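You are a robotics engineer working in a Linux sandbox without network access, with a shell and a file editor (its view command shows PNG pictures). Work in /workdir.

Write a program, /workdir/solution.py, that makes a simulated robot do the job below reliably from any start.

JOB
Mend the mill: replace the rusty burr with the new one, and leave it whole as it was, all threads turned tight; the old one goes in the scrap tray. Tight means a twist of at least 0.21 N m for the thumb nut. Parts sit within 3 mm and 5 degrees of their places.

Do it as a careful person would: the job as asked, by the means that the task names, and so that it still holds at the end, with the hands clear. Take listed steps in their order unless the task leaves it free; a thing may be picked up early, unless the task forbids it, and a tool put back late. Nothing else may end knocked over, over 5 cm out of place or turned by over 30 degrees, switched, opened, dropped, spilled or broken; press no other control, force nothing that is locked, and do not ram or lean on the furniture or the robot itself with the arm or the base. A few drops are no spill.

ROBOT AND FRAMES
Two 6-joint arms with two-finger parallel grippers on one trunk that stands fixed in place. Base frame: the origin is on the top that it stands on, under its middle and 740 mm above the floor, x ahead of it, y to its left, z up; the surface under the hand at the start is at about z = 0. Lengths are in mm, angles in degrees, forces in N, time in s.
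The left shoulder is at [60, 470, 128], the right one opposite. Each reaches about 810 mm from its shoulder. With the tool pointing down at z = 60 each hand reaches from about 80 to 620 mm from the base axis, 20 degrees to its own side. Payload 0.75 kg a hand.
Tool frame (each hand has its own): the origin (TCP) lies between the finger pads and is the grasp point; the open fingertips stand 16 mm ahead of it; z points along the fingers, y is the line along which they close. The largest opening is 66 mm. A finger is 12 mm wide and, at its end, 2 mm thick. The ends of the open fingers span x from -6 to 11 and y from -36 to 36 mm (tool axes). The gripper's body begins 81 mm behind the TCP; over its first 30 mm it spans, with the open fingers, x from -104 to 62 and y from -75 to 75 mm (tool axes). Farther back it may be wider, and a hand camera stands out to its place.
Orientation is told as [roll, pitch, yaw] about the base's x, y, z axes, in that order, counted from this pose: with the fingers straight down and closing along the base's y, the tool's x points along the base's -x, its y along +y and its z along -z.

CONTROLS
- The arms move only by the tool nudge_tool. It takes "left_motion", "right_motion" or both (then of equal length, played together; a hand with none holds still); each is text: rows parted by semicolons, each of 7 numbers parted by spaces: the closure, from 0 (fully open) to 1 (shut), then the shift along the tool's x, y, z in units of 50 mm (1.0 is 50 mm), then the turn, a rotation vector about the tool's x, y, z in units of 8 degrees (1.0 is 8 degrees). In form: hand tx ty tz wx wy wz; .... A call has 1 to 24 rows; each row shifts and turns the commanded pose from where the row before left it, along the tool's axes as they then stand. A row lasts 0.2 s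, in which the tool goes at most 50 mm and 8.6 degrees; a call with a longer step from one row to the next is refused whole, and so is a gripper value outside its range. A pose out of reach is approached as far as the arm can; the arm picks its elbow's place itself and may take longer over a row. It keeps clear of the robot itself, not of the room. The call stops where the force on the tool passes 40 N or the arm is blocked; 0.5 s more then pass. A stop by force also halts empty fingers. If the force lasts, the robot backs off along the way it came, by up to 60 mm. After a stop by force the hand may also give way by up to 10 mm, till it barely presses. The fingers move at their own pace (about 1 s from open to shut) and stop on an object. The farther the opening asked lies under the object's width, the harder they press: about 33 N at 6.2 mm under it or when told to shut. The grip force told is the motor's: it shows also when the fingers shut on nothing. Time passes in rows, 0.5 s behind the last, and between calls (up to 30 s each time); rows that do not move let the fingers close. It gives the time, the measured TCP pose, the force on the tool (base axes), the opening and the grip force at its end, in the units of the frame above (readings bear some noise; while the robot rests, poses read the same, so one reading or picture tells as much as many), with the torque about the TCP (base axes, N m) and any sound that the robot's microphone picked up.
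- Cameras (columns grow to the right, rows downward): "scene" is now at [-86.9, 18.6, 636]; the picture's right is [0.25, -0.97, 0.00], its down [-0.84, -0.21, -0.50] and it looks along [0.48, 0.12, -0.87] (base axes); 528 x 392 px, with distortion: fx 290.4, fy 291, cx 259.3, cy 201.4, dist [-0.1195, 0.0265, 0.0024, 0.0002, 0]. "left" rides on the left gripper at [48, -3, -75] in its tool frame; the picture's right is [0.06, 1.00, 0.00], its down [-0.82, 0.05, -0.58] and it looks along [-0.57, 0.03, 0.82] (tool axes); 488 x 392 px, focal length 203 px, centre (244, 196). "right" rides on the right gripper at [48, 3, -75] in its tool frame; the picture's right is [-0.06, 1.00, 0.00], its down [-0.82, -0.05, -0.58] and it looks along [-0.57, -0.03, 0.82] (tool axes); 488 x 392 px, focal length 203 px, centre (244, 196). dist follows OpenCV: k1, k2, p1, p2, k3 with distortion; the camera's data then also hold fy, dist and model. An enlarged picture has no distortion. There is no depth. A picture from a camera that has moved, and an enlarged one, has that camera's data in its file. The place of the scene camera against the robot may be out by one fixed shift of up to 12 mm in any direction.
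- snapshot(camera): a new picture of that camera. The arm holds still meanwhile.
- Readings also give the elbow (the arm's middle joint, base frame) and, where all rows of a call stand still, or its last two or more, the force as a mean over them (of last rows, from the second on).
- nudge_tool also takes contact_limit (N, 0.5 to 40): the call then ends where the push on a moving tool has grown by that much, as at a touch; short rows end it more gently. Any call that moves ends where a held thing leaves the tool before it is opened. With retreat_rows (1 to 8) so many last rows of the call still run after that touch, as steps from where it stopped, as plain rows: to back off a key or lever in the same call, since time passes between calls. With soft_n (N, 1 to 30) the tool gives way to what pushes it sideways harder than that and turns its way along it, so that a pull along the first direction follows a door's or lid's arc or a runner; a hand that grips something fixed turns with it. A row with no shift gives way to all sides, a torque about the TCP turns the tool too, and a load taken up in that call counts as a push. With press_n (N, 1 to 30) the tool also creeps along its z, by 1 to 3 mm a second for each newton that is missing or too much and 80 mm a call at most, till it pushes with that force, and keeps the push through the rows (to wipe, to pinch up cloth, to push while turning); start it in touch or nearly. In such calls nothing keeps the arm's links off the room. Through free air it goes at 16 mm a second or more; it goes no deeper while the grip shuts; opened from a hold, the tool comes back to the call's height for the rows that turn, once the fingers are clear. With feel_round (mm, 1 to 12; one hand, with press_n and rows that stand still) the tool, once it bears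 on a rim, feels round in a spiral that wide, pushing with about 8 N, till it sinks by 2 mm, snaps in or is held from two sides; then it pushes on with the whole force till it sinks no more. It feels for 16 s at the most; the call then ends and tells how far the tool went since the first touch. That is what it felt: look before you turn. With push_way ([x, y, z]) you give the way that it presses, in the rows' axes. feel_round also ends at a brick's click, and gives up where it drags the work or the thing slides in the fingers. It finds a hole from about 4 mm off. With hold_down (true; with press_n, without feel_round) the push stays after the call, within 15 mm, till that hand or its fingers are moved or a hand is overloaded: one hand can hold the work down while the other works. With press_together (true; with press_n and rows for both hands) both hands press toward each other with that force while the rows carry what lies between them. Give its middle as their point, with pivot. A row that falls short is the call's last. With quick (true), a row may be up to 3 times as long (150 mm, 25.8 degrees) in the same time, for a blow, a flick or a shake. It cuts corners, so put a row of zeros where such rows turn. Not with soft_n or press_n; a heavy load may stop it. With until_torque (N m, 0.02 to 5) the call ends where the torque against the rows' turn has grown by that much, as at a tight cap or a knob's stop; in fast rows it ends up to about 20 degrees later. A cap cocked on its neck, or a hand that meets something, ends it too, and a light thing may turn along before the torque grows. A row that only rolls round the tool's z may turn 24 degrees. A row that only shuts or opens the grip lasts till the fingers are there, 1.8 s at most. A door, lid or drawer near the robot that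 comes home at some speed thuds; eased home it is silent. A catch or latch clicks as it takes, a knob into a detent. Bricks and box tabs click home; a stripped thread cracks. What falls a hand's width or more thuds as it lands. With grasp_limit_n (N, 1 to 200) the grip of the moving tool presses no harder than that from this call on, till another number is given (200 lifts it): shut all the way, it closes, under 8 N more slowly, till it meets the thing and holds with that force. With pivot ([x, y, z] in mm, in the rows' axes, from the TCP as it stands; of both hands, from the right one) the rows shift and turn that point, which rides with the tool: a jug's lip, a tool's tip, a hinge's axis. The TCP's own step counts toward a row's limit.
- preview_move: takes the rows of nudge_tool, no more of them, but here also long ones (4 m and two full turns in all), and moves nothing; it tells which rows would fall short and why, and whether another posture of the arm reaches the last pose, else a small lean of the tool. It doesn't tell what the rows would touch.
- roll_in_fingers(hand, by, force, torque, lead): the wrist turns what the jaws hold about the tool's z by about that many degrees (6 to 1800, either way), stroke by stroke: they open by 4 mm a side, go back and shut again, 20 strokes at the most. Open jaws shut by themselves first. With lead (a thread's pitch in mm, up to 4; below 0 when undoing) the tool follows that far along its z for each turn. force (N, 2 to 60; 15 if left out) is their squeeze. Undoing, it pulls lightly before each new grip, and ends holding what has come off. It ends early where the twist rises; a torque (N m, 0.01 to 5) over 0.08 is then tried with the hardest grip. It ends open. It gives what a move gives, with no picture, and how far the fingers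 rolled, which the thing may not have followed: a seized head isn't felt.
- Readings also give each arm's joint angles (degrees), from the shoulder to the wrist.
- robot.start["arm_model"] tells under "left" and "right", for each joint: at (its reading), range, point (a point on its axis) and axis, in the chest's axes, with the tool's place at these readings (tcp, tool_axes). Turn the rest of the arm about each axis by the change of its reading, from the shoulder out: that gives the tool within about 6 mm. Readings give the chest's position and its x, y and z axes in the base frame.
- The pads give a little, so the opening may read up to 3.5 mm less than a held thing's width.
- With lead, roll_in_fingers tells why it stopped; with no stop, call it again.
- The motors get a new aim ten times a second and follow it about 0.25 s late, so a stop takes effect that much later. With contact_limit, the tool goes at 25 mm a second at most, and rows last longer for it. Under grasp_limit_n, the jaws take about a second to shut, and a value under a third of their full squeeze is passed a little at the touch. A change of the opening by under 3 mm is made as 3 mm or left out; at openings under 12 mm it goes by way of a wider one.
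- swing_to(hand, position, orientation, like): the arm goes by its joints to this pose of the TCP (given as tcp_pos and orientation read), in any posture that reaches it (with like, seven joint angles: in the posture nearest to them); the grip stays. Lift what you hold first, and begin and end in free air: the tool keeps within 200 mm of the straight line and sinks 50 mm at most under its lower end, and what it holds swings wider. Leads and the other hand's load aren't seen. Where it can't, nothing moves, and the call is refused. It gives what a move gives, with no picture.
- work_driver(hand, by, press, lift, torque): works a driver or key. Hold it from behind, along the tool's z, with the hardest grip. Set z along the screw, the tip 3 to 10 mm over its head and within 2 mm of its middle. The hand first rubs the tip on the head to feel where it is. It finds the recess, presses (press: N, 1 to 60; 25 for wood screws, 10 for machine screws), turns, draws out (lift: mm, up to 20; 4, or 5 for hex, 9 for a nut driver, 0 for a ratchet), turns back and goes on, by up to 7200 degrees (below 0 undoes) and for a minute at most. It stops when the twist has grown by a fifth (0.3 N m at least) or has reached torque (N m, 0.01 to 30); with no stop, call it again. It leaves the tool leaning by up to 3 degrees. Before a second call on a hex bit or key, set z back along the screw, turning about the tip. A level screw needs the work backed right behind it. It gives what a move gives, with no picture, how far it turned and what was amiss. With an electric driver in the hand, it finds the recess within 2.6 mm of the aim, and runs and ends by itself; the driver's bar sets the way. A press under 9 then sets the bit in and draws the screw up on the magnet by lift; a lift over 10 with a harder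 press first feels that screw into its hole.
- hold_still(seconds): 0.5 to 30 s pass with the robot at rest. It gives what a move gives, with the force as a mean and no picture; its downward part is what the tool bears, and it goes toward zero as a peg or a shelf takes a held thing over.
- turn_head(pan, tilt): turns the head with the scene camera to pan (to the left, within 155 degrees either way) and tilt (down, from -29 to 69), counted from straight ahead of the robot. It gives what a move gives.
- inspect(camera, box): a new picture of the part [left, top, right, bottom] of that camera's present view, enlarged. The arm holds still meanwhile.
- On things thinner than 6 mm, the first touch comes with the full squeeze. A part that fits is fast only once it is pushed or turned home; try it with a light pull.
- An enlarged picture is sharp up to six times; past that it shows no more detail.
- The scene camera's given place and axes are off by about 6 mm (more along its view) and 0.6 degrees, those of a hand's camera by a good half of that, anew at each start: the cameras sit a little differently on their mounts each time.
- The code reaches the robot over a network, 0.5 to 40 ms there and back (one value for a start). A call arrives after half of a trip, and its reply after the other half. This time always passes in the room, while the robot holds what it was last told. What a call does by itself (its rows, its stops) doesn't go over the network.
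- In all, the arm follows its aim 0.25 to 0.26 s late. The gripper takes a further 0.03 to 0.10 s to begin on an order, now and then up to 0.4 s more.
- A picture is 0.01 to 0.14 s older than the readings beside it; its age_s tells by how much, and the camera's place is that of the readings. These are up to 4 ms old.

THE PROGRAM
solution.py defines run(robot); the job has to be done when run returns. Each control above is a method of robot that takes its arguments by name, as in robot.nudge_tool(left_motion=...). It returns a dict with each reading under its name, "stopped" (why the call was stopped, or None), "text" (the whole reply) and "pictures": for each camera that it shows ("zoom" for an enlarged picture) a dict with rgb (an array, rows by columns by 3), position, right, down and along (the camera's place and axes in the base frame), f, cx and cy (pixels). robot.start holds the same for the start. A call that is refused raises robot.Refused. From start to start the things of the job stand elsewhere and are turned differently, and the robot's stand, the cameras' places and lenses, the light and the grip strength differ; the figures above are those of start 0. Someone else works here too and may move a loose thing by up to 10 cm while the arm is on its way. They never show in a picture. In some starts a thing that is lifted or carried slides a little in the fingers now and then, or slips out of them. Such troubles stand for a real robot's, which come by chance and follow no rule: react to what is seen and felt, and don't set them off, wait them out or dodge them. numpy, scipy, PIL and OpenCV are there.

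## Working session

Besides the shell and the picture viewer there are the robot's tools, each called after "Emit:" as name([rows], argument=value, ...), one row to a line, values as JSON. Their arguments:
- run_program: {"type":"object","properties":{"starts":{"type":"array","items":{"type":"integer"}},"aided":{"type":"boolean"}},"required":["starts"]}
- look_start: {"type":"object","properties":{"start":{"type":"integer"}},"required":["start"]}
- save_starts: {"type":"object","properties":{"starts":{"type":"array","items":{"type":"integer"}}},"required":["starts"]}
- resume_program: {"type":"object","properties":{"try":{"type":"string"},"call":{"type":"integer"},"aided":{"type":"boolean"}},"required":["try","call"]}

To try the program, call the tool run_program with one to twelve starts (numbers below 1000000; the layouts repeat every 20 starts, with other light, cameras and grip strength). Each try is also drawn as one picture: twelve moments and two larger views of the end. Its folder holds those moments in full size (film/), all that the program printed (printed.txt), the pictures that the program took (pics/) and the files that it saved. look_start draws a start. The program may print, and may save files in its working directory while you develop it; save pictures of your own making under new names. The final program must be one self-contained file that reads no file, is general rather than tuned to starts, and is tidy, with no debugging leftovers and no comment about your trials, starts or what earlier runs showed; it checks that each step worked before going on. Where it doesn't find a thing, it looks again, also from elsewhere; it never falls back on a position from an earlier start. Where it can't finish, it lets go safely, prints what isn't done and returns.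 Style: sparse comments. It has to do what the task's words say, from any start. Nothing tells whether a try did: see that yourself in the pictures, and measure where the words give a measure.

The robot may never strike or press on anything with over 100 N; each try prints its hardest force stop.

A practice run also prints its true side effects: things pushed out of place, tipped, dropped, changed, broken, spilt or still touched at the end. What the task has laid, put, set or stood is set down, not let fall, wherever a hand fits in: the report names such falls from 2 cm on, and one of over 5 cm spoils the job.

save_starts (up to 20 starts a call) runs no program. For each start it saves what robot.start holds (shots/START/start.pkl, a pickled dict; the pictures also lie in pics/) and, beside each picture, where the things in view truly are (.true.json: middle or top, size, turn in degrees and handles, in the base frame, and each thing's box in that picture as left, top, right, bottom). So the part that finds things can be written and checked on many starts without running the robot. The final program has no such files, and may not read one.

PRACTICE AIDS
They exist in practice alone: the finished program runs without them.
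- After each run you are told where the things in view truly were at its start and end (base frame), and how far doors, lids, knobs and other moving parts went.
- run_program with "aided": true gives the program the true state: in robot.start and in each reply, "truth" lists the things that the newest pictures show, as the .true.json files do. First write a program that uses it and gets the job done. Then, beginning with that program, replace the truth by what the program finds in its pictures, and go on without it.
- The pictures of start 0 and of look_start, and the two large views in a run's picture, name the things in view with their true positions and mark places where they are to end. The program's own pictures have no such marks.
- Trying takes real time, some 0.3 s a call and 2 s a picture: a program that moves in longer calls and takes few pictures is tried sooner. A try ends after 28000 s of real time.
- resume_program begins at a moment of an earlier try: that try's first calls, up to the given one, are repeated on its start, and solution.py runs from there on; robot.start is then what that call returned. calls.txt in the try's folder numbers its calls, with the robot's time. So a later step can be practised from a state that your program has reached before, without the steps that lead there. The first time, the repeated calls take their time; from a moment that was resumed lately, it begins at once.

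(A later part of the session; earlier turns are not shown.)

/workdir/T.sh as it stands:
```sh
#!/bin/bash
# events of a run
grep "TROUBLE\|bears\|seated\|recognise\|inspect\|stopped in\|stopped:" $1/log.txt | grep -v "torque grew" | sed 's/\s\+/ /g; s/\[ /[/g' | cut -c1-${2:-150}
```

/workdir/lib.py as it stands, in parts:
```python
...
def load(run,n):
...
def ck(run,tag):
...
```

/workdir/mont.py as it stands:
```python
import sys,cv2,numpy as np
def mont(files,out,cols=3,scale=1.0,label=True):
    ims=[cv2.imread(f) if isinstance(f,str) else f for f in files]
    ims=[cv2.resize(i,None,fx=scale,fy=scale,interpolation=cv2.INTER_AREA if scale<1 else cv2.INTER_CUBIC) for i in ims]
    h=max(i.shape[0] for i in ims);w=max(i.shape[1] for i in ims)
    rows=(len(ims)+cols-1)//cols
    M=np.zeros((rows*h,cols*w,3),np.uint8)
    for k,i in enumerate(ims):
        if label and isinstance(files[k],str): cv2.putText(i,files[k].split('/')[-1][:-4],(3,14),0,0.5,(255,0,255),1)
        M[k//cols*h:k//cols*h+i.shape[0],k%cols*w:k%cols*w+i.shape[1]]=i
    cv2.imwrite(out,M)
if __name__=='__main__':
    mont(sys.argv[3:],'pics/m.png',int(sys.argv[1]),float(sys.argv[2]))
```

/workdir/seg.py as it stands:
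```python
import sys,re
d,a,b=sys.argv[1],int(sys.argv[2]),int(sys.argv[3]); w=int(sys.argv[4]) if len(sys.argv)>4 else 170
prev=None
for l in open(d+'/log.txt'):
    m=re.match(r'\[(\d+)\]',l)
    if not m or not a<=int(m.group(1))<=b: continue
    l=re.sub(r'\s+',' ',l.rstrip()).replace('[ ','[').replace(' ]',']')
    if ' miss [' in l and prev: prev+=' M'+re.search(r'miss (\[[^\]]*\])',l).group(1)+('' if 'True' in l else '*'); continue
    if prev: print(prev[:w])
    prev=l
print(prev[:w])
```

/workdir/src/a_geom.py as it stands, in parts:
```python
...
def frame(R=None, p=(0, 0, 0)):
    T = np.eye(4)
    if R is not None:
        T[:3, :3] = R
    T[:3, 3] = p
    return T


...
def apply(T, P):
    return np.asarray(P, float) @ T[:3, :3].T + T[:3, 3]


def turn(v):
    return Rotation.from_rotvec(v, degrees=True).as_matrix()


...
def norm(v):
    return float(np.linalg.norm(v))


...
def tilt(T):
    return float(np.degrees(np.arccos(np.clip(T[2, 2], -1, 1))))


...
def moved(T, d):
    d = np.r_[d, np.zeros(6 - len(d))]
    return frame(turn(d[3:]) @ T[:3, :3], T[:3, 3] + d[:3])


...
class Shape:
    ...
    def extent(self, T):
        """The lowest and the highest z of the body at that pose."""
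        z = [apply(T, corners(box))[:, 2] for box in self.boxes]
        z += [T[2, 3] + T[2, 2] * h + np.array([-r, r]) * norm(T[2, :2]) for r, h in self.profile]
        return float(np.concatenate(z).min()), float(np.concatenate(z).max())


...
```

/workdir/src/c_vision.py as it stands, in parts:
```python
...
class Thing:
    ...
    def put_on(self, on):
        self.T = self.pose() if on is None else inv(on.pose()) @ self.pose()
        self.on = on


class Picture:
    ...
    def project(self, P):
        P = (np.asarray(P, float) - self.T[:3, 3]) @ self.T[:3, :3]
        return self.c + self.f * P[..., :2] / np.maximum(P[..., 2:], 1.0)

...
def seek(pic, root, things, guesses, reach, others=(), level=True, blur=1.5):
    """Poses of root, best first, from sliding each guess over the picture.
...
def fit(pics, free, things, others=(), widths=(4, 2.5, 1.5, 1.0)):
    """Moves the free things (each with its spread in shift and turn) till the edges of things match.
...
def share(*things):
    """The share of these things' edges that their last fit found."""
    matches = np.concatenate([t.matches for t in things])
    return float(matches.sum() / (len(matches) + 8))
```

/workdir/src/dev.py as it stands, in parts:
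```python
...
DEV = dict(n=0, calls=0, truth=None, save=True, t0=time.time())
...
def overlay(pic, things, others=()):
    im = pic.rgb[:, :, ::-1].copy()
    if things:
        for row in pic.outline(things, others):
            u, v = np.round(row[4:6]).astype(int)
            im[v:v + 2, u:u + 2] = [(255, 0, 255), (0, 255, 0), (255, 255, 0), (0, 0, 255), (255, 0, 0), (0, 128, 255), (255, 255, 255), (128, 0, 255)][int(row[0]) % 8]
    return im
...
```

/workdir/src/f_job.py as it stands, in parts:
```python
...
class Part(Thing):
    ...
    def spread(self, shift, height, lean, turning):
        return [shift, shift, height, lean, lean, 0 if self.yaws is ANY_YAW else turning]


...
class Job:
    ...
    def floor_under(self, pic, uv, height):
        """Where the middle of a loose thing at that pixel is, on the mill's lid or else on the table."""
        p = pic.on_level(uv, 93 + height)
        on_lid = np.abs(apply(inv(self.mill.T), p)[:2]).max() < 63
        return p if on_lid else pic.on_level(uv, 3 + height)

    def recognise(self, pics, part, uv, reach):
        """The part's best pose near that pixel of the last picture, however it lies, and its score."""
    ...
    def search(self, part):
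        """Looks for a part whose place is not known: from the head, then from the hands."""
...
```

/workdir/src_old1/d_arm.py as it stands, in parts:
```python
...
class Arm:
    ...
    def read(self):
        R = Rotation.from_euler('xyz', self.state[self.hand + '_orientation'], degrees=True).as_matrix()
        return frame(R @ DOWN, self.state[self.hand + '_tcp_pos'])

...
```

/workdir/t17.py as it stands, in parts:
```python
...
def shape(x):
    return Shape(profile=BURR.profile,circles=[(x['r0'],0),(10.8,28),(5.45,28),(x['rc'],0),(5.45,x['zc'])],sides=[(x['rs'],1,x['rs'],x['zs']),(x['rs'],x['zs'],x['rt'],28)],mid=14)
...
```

```bash
cd /workdir && python3 seg.py runs/056_start1502 420 460 | cut -c1-220 | head -80
```

```text
[420] . r 687.90 [370.77 -412.61 61.68] [-0.3 28.4 -22.4] F [0.6 -1.1 1.2] tw 0.06 w 3.10 33.00 M[-0.1 0.57 -0.26 -0.08 0.06 -0.03]*
[421] . r 688.90 [370.88 -412.41 60.] [-0.3 28.3 -22.3] F [0.7 -1.3 2.8] tw -0.00 w 3.10 32.50 M[0.01 0.78 0.56 -0.11 -0.03 0.08]*
[422] . r 689.80 [371.25 -413.32 58.79] [0. 28.3 -22.] F [0.5 -0.3 5.3] tw -0.07 w 3.10 33.00 M[0.38 -0.14 1.85 0.12 -0.11 0.26]*
[423] . r 690.80 [372.04 -413.92 56.4] [0.1 28.2 -21.9] F [1.3 -1.6 7.6] tw -0.05 w 3.10 32.70 M[1.17 -0.74 1.96 0.17 -0.23 0.33]*
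[424] . r 691.80 [372.22 -413.82 54.99] [0.2 28.2 -21.9] F [1.7 -2.7 10.7] tw -0.08 w 3.10 33.20 M[1.35 -0.64 3.05 0.26 -0.26 0.3]*
[424] down hopper [394.3 -368.22 1.76] 14.15
[425] . r 692.90 [370.78 -412.32 50.85] [-0.1 28.5 -22.4] F [1.7 -0.1 2.2] tw -0.04 w 23.00 0.10
[426] . r 694.90 [372.23 -409.99 95.66] [0.1 28.3 -22.2] F [1.4 -0.6 -4.8] tw 0.04 w 23.00 0.00 M[1.03 1.21 -0.17 -0.02 -0.27 -0.21]
[426] TRUTH hopper [387.0, -371.0, 26.0] -21.00 0 mill [195.0, -5.0, 99.0]
[426] CHECKPOINT step426 real 986
[427] . r 699.50 [387.88 -418.96 108.77] [1.6 2.6 -10.2] F [0.4 0.9 3.7] tw -0.02 w 23.00 0.10 M[-1.17 -0.42 0.77 -0.12 0.17 0.77]
[429] NOTE 69 locate hopper 0.82 [391.32 -364.42 -0.82] 1.10
[430] . r 702.00 [385.47 -415.89 65.12] [2.5 1.9 -12.] F [-0.1 0.1 4.1] tw 0.01 w 23.00 0.10 M[0.09 -0.41 -0.26 0.06 0.04 -0.69]
[431] . r 703.60 [385.44 -415.84 51.03] [2.4 1.7 -11.7] F [1.7 -1.2 3.] tw 0.01 w 23.00 0.10 M[0.06 -0.36 -0.35 -0.01 -0.12 -0.27]
[432] . r 704.90 [385.54 -415.72 50.65] [2.4 1.6 -11.5] F [1.8 0.5 6.1] tw 0.04 w 2.70 32.90
[432] TRUTH hopper [387.0, -371.0, 26.0] -21.00 0 mill [195.0, -5.0, 99.0]
[433] . r 706.70 [384.95 -415.23 80.11] [2.4 1.6 -11.3] F [1.5 -0.6 -5.9] tw 0.00 w 2.30 33.20 M[-0.59 0.48 -0.53 -0.12 -0.02 -0.02]
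[433] CHECKPOINT step433 real 999
[434] . r 712.10 [287.46 -135.75 258.66] [1.5 2.2 43.4] F [-5.3 -6.9 -6.6] tw 0.04 w 2.30 33.20
[435] . r 714.70 [267.82 -27.23 258.64] [0.8 3.1 65.8] F [-1.2 -19.1 -7.2] tw -0.36 w 2.70 32.40 M[21.12 -9.28 -5.33 -2.06 -0.88 -0.34]
[437] held hopper 0.45 [6.39 -5.72 5.2 7.09 4.4 -1.05] at [9.83 44.78 57.45]
[437] NOTE 70 sight all 0.75 mil 0.80 sha 0.54 new 0.71 rin 0.72 [198.77 -0.44 2.47] [0.2 0.17 -63.96]
[438] . r 718.50 [254.81 -19.64 258.61] [9.2 -3. 62.7] F [13.4 8. 7.] tw -0.03 w 3.10 32.90 M[6.79 -1.6 -1.91 0.1 -0.42 -2.29]
[439] . r 719.40 [253.3 -20.63 259.84] [9.4 -2.8 63.6] F [2.7 -13.5 -5.4] tw -0.01 w 3.10 33.00 M[5.28 -2.59 -0.68 -0.03 -0.15 -1.4]
[440] . r 720.40 [252.79 -20.52 261.46] [9.4 -3. 64.] F [2.7 -15.3 -7.3] tw -0.04 w 3.50 33.60 M[4.77 -2.48 0.93 0.13 -0.24 -1.01]
[441] . r 721.30 [252.73 -19.18 261.51] [9.4 -2.7 64.2] F [1.6 -14.6 -5.6] tw 0.04 w 3.50 33.20 M[4.71 -1.14 0.99 -0.14 -0.1 -0.84]
[442] . r 722.70 [247.99 -19.64 254.76] [9.7 -2.5 64.2] F [13.3 7.3 6.4] tw -0.05 w 3.10 33.30 M[0.22 -0.87 0.38 -0.19 0.23 0.09]*
[443] . r 723.80 [247.87 -19.31 250.97] [9.8 -3.5 63.8] F [13.5 5.5 8.9] tw -0.00 w 2.70 33.20 M[0.26 -1.16 3.5 0.58 -0.18 -0.18]*
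[444] . r 725.20 [248.29 -17.87 240.42] [9.9 -3.1 63.2] F [10.7 1. 8.] tw 0.12 w 2.70 33.20 M[0.67 0.28 -0.05 0.28 0.06 -0.7]*
[445] . r 726.30 [247.84 -19.5 239.77] [9.9 -3.4 63.] F [13. 4. 8.4] tw 0.10 w 2.70 33.30 M[0.59 -0.72 6.35 0.74 -0.18 -0.89]*
[445] bears hopper 5.83 0 [-0.52 -0.02] [0.38 0.67 185.45 0.68 0.36 -61.52]
[446] . r 731.70 [239.84 -16.75 235.04] [10.2 -2.7 63.8] F [3.6 -9.4 2.4] tw 0.06 w 2.70 32.90 M[-7.41 2.03 1.62 0.24 0.39 -0.08]*
[447] . r 733.00 [241.47 -16.71 228.09] [10.3 -2.6 63.9] F [8.4 1.1 10.3] tw 0.00 w 3.50 33.30 M[-5.78 2.07 1.68 0.17 0.51 0.08]*
[448] . r 734.60 [242.14 -18.14 228.58] [10. -3.8 64.3] F [8.6 2.6 9.4] tw -0.02 w 3.10 32.70 M[-8.13 2.08 9.56 1.51 0.57 0.63]*
[448] bears hopper 7.92 1 [2.5 -1.45] [-5.67 1.12 174.27 1.06 0.44 -60.07]
[449] . r 740.00 [242.43 -17.74 221.37] [9.5 -3.2 64.6] F [5.2 -7. 3.9] tw -0.06 w 4.30 33.40
[450] . r 740.70 [242.43 -17.74 221.36] [9.5 -3.1 64.6] F [4. -7.1 5.] tw -0.08 w 4.30 33.00 M[-7.84 2.48 2.34 0.65 0.41 0.91]*
[451] . r 742.30 [242.84 -17.18 215.52] [9.8 -3.1 64.1] F [6.8 -2.3 9.1] tw -0.08 w 5.10 33.10 M[-7.43 3.03 3.5 0.79 0.68 0.48]*
[452] . r 743.90 [243.14 -16.62 208.29] [9.9 -3. 63.8] F [8.3 -0.9 9.3] tw -0.02 w 6.20 32.80 M[-7.13 3.59 3.27 0.76 0.8 0.24]*
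[453] . r 745.40 [242.85 -17.18 197.25] [9.9 -2.6 63.6] F [8. 1.6 7.7] tw 0.03 w 6.20 33.50 M[-7.42 4.09 -0.65 0.7 0.96 0.09]*
[454] . r 746.80 [242.55 -17.41 193.11] [10.1 -2.5 63.4] F [8.4 -0.5 8.6] tw 0.05 w 7.00 32.50 M[-7.72 3.85 2.21 0.7 1.18 -0.07]*
[455] . r 748.10 [243.26 -17.51 190.25] [9.8 -2.6 63.8] F [8.1 -0.1 8.4] tw -0.04 w 7.40 32.70 M[-7.01 3.75 0.21 0.64 0.87 0.35]*
[457] held hopper 0.33 [0. 0. 0. 0. 0. 0.] at [9.83 44.78 57.45]
[457] TROUBLE Stuck the hopper has shifted in the fingers hopper
[457] TRUTH rusty burr [314.0, -189.0, 18.0] -144.00 0 mill [183.0, 20.0, 112.0]
[457] TRUTH new burr [181.0, 23.0, 123.0] -106.00 13 mill [183.0, 20.0, 112.0]
[457] TRUTH ring burr [182.0, 23.0, 122.0] -58.00 13 mill [183.0, 20.0, 112.0]
[457] TRUTH hopper [191.0, -1.0, 195.0] 46.00 46 mill [183.0, 20.0, 112.0]
[457] TRUTH crank [36.0, -202.0, 18.0] 100.00 0 mill [183.0, 20.0, 112.0]
[457] TRUTH thumb nut [126.0, -190.0, 8.0] -87.00 0 mill [183.0, 20.0, 112.0]
[457] TRUTH mill [183.0, 20.0, 112.0] -64.00 13 mill [183.0, 20.0, 112.0]
[458] . r 750.40 [236.92 -16.37 198.54] [10.4 -3.2 64.4] F [4.9 -5.7 -0.4] tw -0.12 w 5.90 33.00 M[-6.3 1.16 4.19 0.71 0.43 0.61]*
[459] . r 751.50 [235.8 -15.65 201.42] [10.5 -3.2 64.6] F [0.7 -14.6 0.2] tw -0.17 w 5.10 32.50 M[-7.42 1.89 3.07 0.74 0.53 0.79]*
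[460] . r 752.90 [228.99 -13.24 211.32] [10.8 -2.8 65.8] F [-1.2 -14.1 -2.7] tw -0.23 w 3.10 32.90 M[-14.22 4.3 0.97 0.48 0.99 1.89]*
```

```bash
cd /workdir && ./T.sh runs/056_start1502 170 | head -30; grep -h "held hopper" runs/056_*/log.txt | sed 's/\s\+/ /g; s/\[ /[/g' | cut -c1-130; ls runs/056_start1502 | grep -E "n0(29|30|31|32|33|70|71)_"
```

```text
[5] NOTE 2 recognise new burr 0.79 [350.84 202.21 3.52] 20.15 [(0.79, 21), (0.52, 121), (0.78, 21), (0.5, 20), (0.78, 21), (0.51, 19), (0.4, 121), (0.79, 20)]
[153] . r 268.60 [410.7 -412.99 82.69] [3.6 1.7 7.1] F [0.1 0.2 2.5] tw -0.03 w 0.00 22.80 stopped in row 10 (right hand): the held thing left the tool; the commanded pos
[153] TROUBLE Slip stopped in row 10 (right hand): the held thing left the tool; the commanded pose is now the measured one hopper
[160] NOTE 19 recognise hopper 0.36 [378.16 -325.85 56.12] 91.74 [(0.35, 68), (0.36, 118), (0.35, 89), (0.29, 43), (0.36, 92), (0.31, 61), (0.23, 70), (np.float64(0.25), 
[161] NOTE 20 recognise hopper 0.37 [379.08 -327.1 55.83] 92.46 [(0.34, 69), (0.35, 89), (0.37, 92), (np.float64(0.36), 119), (0.31, 61), (0.28, 45), (0.24, 68), (np.floa
[162] NOTE 21 recognise hopper 0.18 [642.38 -696.07 23.95] 41.37 [(np.float64(0.14), 47), (np.float64(0.11), 49), (np.float64(0.18), 41), (np.float64(0.1), 149), (np.floa
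[163] NOTE 22 recognise hopper 0.17 [168.56 19.68 96.8 ] 6.36 [(np.float64(-0.12), 46), (np.float64(0.13), 21), (np.float64(-0.13), 152), (np.float64(-0.19), 49), (-0.3, 
[166] NOTE 23 recognise hopper 0.19 [169.64 -3.69 60.38] 92.59 [(np.float64(-0.21), 66), (np.float64(-0.2), 120), (np.float64(-0.23), 117), (np.float64(-0.19), 128), (np.
[169] NOTE 24 recognise hopper 0.53 [388.65 -336.83 50.97] 89.03 [(0.32, 68), (0.53, 89), (np.float64(0.36), 119), (0.31, 90), (0.27, 150), (0.28, 44), (np.float64(0.25),
[170] NOTE 25 recognise hopper 0.53 [390.08 -337.84 49.79] 89.39 [(0.53, 89), (np.float64(0.35), 119), (0.31, 67), (0.27, 151), (0.23, 64), (0.29, 65), (0.29, 90), (np.fl
[171] NOTE 26 recognise hopper -0.10 [158.67 6.15 56.74] 93.52 [(np.float64(-0.16), 46), (np.float64(-0.18), 46), (np.float64(-0.19), 118), (np.float64(-0.15), 146), (np.
[174] NOTE 27 recognise hopper 0.27 [493.95 779.65 75.28] 122.14 [(np.float64(0.14), 46), (np.float64(0.2), 145), (np.float64(0.14), 149), (0.26, 47), (np.float64(0.16), 
[175] NOTE 28 recognise hopper 0.19 [752.69 873.44 73.8 ] 150.24 [(np.float64(0.19), 150), (np.float64(0.15), 47), (np.float64(0.14), 151), (np.float64(0.16), 42), (np.fl
[178] NOTE 29 recognise hopper 0.38 [380.64 -336.3 57.16] 89.63 [(0.38, 90), (0.36, 67), (np.float64(0.25), 150), (np.float64(0.24), 51), (0.38, 94), (np.float64(0.26), 1
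[179] NOTE 30 recognise hopper 0.47 [393.79 -340.25 48.41] 85.07 [(0.47, 85), (0.35, 68), (np.float64(0.23), 150), (0.32, 117), (np.float64(0.23), 52), (0.38, 95), (np.fl
[180] NOTE 31 recognise hopper 0.35 [649.34 -708.53 22.36] 40.27 [(np.float64(0.17), 142), (np.float64(0.35), 40), (np.float64(0.05), 72), (np.float64(0.08), 64), (np.flo
[183] NOTE 32 recognise hopper 0.41 [401.94 -343.71 33.08] 62.40 [(0.35, 68), (np.float64(0.36), 118), (0.3, 90), (0.36, 92), (0.3, 43), (0.41, 62), (0.24, 68), (np.float
[184] NOTE 33 recognise hopper 0.37 [384.74 -328.28 50.12] 88.13 [(0.35, 68), (0.37, 88), (np.float64(0.36), 119), (0.35, 92), (0.28, 44), (0.25, 67), (0.32, 62), (np.flo
[185] NOTE 34 recognise hopper 0.18 [566.02 -726.67 14.26] 21.13 [(np.float64(0.14), 45), (np.float64(0.13), 121), (np.float64(0.18), 22), (np.float64(0.12), 120), (np.fl
[188] NOTE 35 recognise hopper 0.26 [510.76 592.51 17.21] 27.57 [(0.23, 27), (0.19, 148), (0.16, 153), (0.22, 145), (0.26, 28), (0.15, 155), (0.24, 4), (0.24, 4)]
[191] NOTE 36 recognise hopper 0.13 [200.39 0. 93.31] 4.88 [(np.float64(-0.16), 152), (np.float64(-0.17), 150), (np.float64(-0.2), 156), (np.float64(-0.18), 117), (np.flo
[192] NOTE 37 recognise hopper 0.34 [600.82 662.03 15.87] 22.77 [(0.34, 23), (np.float64(0.13), 24), (np.float64(0.14), 152), (np.float64(0.12), 44), (0.16, 148), (0.31, 
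[193] NOTE 38 recognise hopper 0.14 [728.73 606.1 0.18] 3.73 [(np.float64(0.12), 151), (np.float64(0.09), 151), (np.float64(0.06), 46), (np.float64(0.08), 74), (np.float6
[196] NOTE 39 recognise hopper -0.09 [506.5 64.39 -0.13] 1.06 [(np.float64(-0.21), 156), (np.float64(-0.23), 176), (np.float64(-0.21), 149), (np.float64(-0.23), 90), (np.
[199] NOTE 40 recognise hopper 0.27 [507.74 559.62 13.24] 18.94 [(np.float64(0.16), 150), (np.float64(0.21), 19), (np.float64(0.17), 149), (np.float64(0.27), 19), (np.flo
[200] NOTE 41 recognise hopper 0.20 [525.27 677.73 71.96] 148.86 [(np.float64(0.11), 24), (np.float64(0.11), 43), (np.float64(0.2), 149), (np.float64(0.09), 47), (np.floa
[201] NOTE 42 recognise hopper 0.05 [682.24 636.76 2.93] 0.46 [(0.05, 0), (0.0, 180), (0.05, 22), (0.05, 22), (0.05, 22), (0.05, 21), (0.05, 23), (0.05, 0)]
[204] NOTE 43 recognise hopper 0.16 [187.82 -50.14 161.1 ] 151.15 [(np.float64(0.16), 151), (np.float64(-0.16), 67), (np.float64(-0.21), 150), (np.float64(-0.2), 91), (np
[207] NOTE 44 recognise hopper 0.17 [276.47 187.75 11.92] 19.81 [(np.float64(0.14), 147), (np.float64(0.16), 23), (np.float64(0.11), 88), (np.float64(0.17), 20), (np.floa
[210] NOTE 45 recognise hopper 0.28 [383.82 -341.29 34.88] 62.83 [(0.28, 63), (np.float64(0.15), 173), (0.18, 6), (np.float64(0.11), 118), (0.15, 67), (np.float64(0.19), 
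[149] held hopper 0.73 [0.55 -8.3 19.69 8.41 -4.32 0.48] at [3.69 42.2 72.39]
[152] held hopper 0.79 [-0.23 -0.28 1.81 0.53 -0.36 -0.02] at [3.46 41.93 74.2 ]
[154] held hopper 0.77 [0.03 -0.16 -0.21 0.08 0.05 0.01] at [3.49 41.77 73.99]
[376] held hopper 0.59 [-1.48 -3.5 3.61 4.41 0.06 -0.02] at [1.5 47. 56.38]
[389] held hopper 0.66 [0.7 -0.83 0.06 0.74 0.77 0.06] at [2.2 46.17 56.44]
[423] held hopper 0.59 [1.19 -3.85 4.36 4.83 -0.93 0.08] at [3.74 46.65 56.26]
[438] held hopper 0.64 [0.44 -0.39 0.64 0.64 0.26 0.03] at [4.17 46.26 56.9 ]
[415] held hopper 0.75 [-0.58 1.12 0.14 -1.11 0.16 -0.93] at [-26.94 51.62 44.84]
[437] held hopper 0.45 [6.39 -5.72 5.2 7.09 4.4 -1.05] at [9.83 44.78 57.45]
[457] held hopper 0.33 [0. 0. 0. 0. 0. 0.] at [9.83 44.78 57.45]
[147] held hopper 0.68 [-1.29 0.51 1.07 -0.35 -0.55 0. ] at [1.06 51.01 53.28]
[149] held hopper 0.68 [-0.05 -0.16 -0.54 -0.08 0.01 -0. ] at [1.01 50.85 52.74]
[337] held hopper 0.73 [-0.02 0.83 -0.3 -0.75 -0.37 -0. ] at [3.33 51.33 51.7 ]
[350] held hopper 0.69 [-0.13 0.04 0.53 0.12 -0.19 0. ] at [3.2 51.37 52.23]
[359] held hopper 0.69 [0.35 0.07 -0.21 -0.13 0.36 -0.01] at [3.55 51.44 52.02]
[158] held hopper 0.68 [-2.65 0.37 -0. -0.3 0.01 -0.01] at [0.54 50.87 54.39]
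[161] held hopper 0.76 [0.01 -0.14 -0.72 -0.21 0.15 -0. ] at [0.55 50.74 53.66]
[163] held hopper 0.76 [-0. -0. -0.24 -0.11 0.04 0. ] at [0.55 50.73 53.42]
[378] held hopper 0.66 [1.5 -3.18 2.85 4.45 -0.24 0.02] at [4.58 47.32 55.17]
[391] held hopper 0.61 [-0.06 -0.08 0.09 0.01 0.1 0.01] at [4.52 47.24 55.26]
[152] held hopper 0.74 [0.6 0.95 -0.26 -0.91 -0.87 0. ] at [3.62 51.45 52.3 ]
[366] held hopper 0.71 [0.68 -3.3 2.34 4.53 -0.29 0. ] at [3.98 47.2 55.35]
[381] held hopper 0.68 [-0.2 0.08 0.26 -0.08 -0.08 -0.01] at [3.78 47.28 55.62]
n029_0_recognise.jpg
n030_0_recognise.jpg
n031_0_recognise.jpg
n032_0_recognise.jpg
n033_0_recognise.jpg
n070_0_sight.jpg
n070_1_sight.jpg
```

```bash
cd /workdir && R=runs/056_start1502; python3 mont.py 3 1.0 $R/n029_0_recognise.jpg $R/n030_0_recognise.jpg $R/n032_0_recognise.jpg $R/n070_0_sight.jpg $R/n070_1_sight.jpg $R/n069_0_locate.jpg; grep -n "TRUTH hopper" $R/log.txt | head -8 | cut -c1-120
```

```text
231:[142] TRUTH hopper [194.0, -7.0, 145.0] -61.00 1 mill [195.0, -5.0, 99.0]
257:[153] TRUTH hopper [413.0, -331.0, 40.0] -116.00 60 mill [195.0, -5.0, 99.0]
666:[409] TRUTH hopper [413.0, -331.0, 40.0] -119.00 60 mill [195.0, -5.0, 99.0]
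697:[426] TRUTH hopper [387.0, -371.0, 26.0] -21.00 0 mill [195.0, -5.0, 99.0]
707:[432] TRUTH hopper [387.0, -371.0, 26.0] -21.00 0 mill [195.0, -5.0, 99.0]
758:[457] TRUTH hopper [191.0, -1.0, 195.0] 46.00 46 mill [183.0, 20.0, 112.0]
774:[461] TRUTH hopper [166.0, 9.0, 205.0] 47.00 39 mill [173.0, 34.0, 110.0]
786:[463] TRUTH hopper [400.0, -341.0, 67.0] -6.00 25 mill [178.0, 15.0, 99.0]
```

View /workdir/pics/m.png

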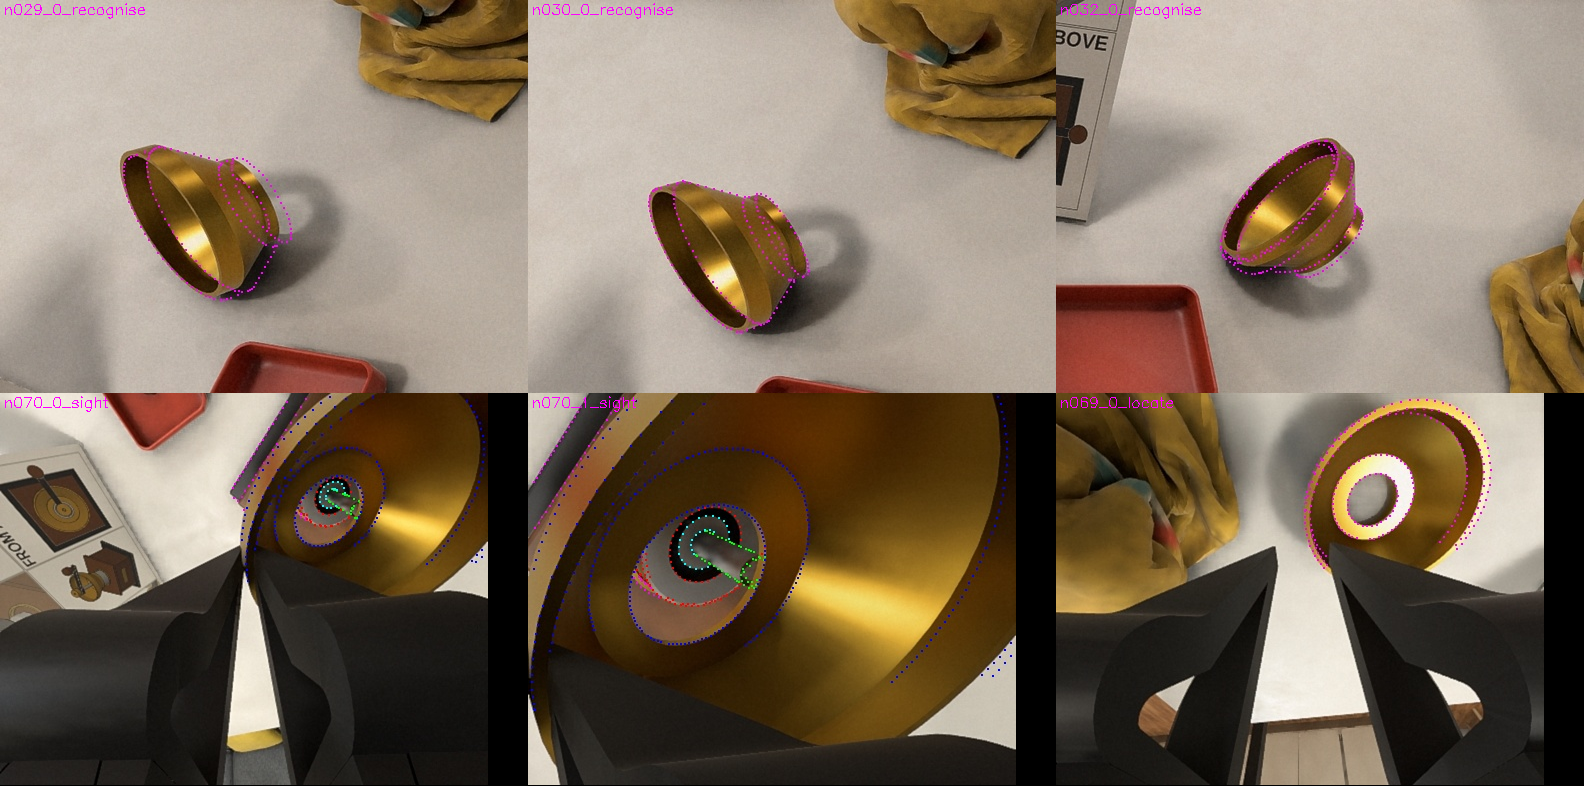

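```bash
cd /workdir && cat > t28.py <<'E'
import glob,re,numpy as np,sys
rows=[]
for d in sorted(glob.glob('runs/0[3-5]*')):
    try: L=open(d+'/log.txt').read().split('\n')
    except: continue
    seg=[];w=None
    for l in L:
        m=re.search(r' w ([\d.]+) ',l)
        if m and '   . ' in l: w=float(m.group(1))
        if 'NOTE' in l and 'sight' in l or 'CHECKPOINT' in l: 
            if 'CHECKPOINT' in l: seg=[]
        m=re.search(r'miss \[([^\]]*)\].*False',l)
        if m: seg.append((np.linalg.norm(np.array(m.group(1).split(),float)[:2]),w))
        m=re.search(r'seated (\D+?) \[',l)
        if m and seg:
            a=np.array(seg); rows.append((m.group(1),d[5:],a[:,0].max(),a[:,1].max()-a[0,1],a[:,1].min()-a[0,1])); seg=[]
for n in sorted({r[0] for r in rows}):
    a=np.array([r[2:] for r in rows if r[0]==n]); print(n,len(a),'lat',np.percentile(a[:,0],[50,90,100]).round(1),'dw',np.percentile(a[:,1],[50,90,100]).round(1),a[:,2].min().round(1))
print([(r[0],r[1],round(r[2],1),round(r[3],1)) for r in rows if r[2]>4.5 or r[3]>1.1])
E
python3 t28.py
cat > t29.py <<'E'
from lib import *
import time
DEV['save']=False
def log(*a): pass
run='runs/056_start1502'
for n in (19,20,24,29,30,32,33):
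    j=ck(run,'step426'); r=load(run,n); j.hopper.put_on(None); j.hopper.lost=True; j.hopper.absent=[]
    pic=r['P'][0]; t=time.time(); uv=pic.project(apply(r['poses']['hopper'],j.hopper.centre))
    s=j.recognise([pic],j.hopper,uv,130); print(n,round(s,2),apply(j.hopper.T,[0,0,26]),round(tilt(j.hopper.T)),round(time.time()-t,1))
E
python3 t29.py
```

```text
crank 55 lat [2.1 7.8 9.7] dw [0. 0. 0.] 0.0
hopper 56 lat [2.  3.3 5.4] dw [0.  0.  1.8] -1.2
new burr 32 lat [1.6 2.5 3.2] dw [0. 0. 0.] -0.8
ring burr 44 lat [2.  2.7 3.5] dw [0.  0.  0.2] -0.3
thumb nut 44 lat [1.1 2.9 7.9] dw [0. 0. 0.] -0.7
[('crank', '031_start12', np.float64(8.7), np.float64(0.0)), ('crank', '031_start12', np.float64(7.6), np.float64(0.0)), ('crank', '031_start12', np.float64(7.8), np.float64(0.0)), ('crank', '031_start12', np.float64(5.9), np.float64(0.0)), ('crank', '031_start12', np.float64(7.3), np.float64(0.0)), ('crank', '031_start12', np.float64(8.3), np.float64(0.0)), ('thumb nut', '031_start12', np.float64(7.9), np.float64(0.0)), ('crank', '031_start4', np.float64(8.6), np.float64(0.0)), ('crank', '031_start4', np.float64(9.7), np.float64(0.0)), ('crank', '031_start4', np.float64(7.7), np.float64(0.0)), ('crank', '031_start4', np.float64(9.2), np.float64(0.0)), ('crank', '031_start4', np.float64(5.0), np.float64(0.0)), ('crank', '031_start4', np.float64(7.2), np.float64(0.0)), ('crank', '031_start4', np.float64(6.8), np.float64(0.0)), ('crank', '031_start4', np.float64(5.5), np.float64(0.0)), ('hopper', '040_start24', np.float64(5.4), np.float64(1.8))]
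NOTE 1 recognise hopper 0.38766559091013036 [ 439.1  -276.56   72.61] 118.67735877862796 [(0.35, 68), (np.float64(0.39), 119), (0.35, 89), (0.28, 43), (0.3, 61), (0.37, 92), (0.24, 69), (np.float64(0.26), 5)]
19 0.39 [ 428.66 -296.83   60.13] 119 1.7
NOTE 2 recognise hopper 0.38377256165827356 [ 378.74 -326.87   56.18] 92.5477333978619 [(0.34, 69), (np.float64(0.37), 119), (0.33, 89), (0.38, 93), (0.29, 64), (0.3, 43), (0.25, 68), (np.float64(0.27), 4)]
20 0.38 [ 402.31 -315.97   55.02] 93 1.7
NOTE 3 recognise hopper 0.49332658562976717 [ 387.76 -336.37   51.99] 89.02085436875548 [(0.49, 89), (np.float64(0.33), 120), (0.35, 66), (np.float64(0.27), 150), (0.24, 68), (0.29, 91), (0.28, 44), (np.float64(0.22), 1)]
24 0.49 [ 409.28 -321.78   52.44] 89 1.7
NOTE 4 recognise hopper 0.3938178273045572 [ 382.87 -336.81   55.41] 88.83775760460247 [(0.39, 89), (0.36, 66), (np.float64(0.23), 50), (np.float64(0.25), 149), (0.3, 72), (np.float64(0.24), 64), (np.float64(0.26), 118), (np.float64(0.25), 2)]
29 0.39 [ 403.56 -321.08   55.94] 89 1.8
NOTE 5 recognise hopper 0.39067148029443816 [ 461.26 -286.2    56.97] 94.5921259738839 [(0.37, 89), (0.35, 66), (np.float64(0.25), 150), (np.float64(0.24), 53), (np.float64(0.27), 118), (0.3, 69), (0.39, 95), (np.float64(0.25), 5)]
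30 0.39 [ 440.64 -301.89   54.89] 95 1.8
NOTE 6 recognise hopper 0.3745097329935274 [ 439.48 -276.77   72.83] 118.45988090927695 [(0.34, 68), (np.float64(0.37), 118), (0.3, 89), (0.34, 91), (0.31, 43), (0.28, 148), (0.29, 64), (np.float64(0.28), 6)]
32 0.37 [ 428.91 -297.03   60.44] 118 1.8
NOTE 7 recognise hopper 0.3864471269627677 [ 400.61 -336.39   34.98] 66.90242979171093 [(0.39, 67), (np.float64(0.36), 119), (0.38, 88), (0.36, 91), (0.33, 62), (0.27, 44), (0.25, 67), (np.float64(0.25), 3)]
33 0.39 [ 413.24 -316.09   45.18] 67 1.7
```

```bash
cd /workdir && cat > t30.py <<'E'
from lib import *
run='runs/056_start1502'; ims=[]
for n in (19,29,32):
    j=ck(run,'step426'); r=load(run,n); part=j.hopper; part.put_on(None)
    pic=r['P'][0]; uv=pic.project(apply(r['poses']['hopper'],part.centre)); res=[]
    for yaw in range(0,360,10):
        R=turn([0,0,yaw])@turn([0,60,0]); T=frame(R,-R@part.centre); T=moved(T,j.floor_under(pic,uv,-part.shape.extent(T)[0]))
        s,T=seek(pic,part,[part],[T],130,blur=3)[0]; part.T=T
        fit([pic],{part:part.spread(5,5,10,8)},[part],(),(5,3,2,1.3,1)); res.append((share(part),s,yaw,part.T))
    res.sort(key=lambda x:-x[0]); print(n,[(round(a,2),round(b,2),c,round(tilt(T))) for a,b,c,T in res[:5]], part.shape.extent(res[0][3]))
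    part.T=res[0][3]; cv2.imwrite('pics/o%d.jpg'%n,overlay(pic,[part])); ims.append('pics/o%d.jpg'%n)
os.system('python3 mont.py 3 1.1 '+' '.join(ims))
E
python3 t30.py
```

```text
19 [(0.75, 0.46, 70, 61), (0.74, 0.55, 60, 61), (0.35, 0.31, 50, 63), (0.35, 0.37, 80, 60), (0.33, 0.32, 90, 59)] (1.9476015862803777, 99.52694703249347)
29 [(0.75, 0.48, 60, 61), (0.75, 0.42, 70, 61), (0.32, 0.32, 80, 58), (0.3, 0.28, 50, 63), (0.28, 0.23, 250, 65)] (5.536720991722532, 103.35862838560766)
32 [(0.75, 0.46, 70, 61), (0.74, 0.54, 60, 61), (0.35, 0.37, 80, 59), (0.33, 0.3, 50, 61), (0.31, 0.26, 40, 65)] (2.0466028990122496, 99.64478613580212)
```

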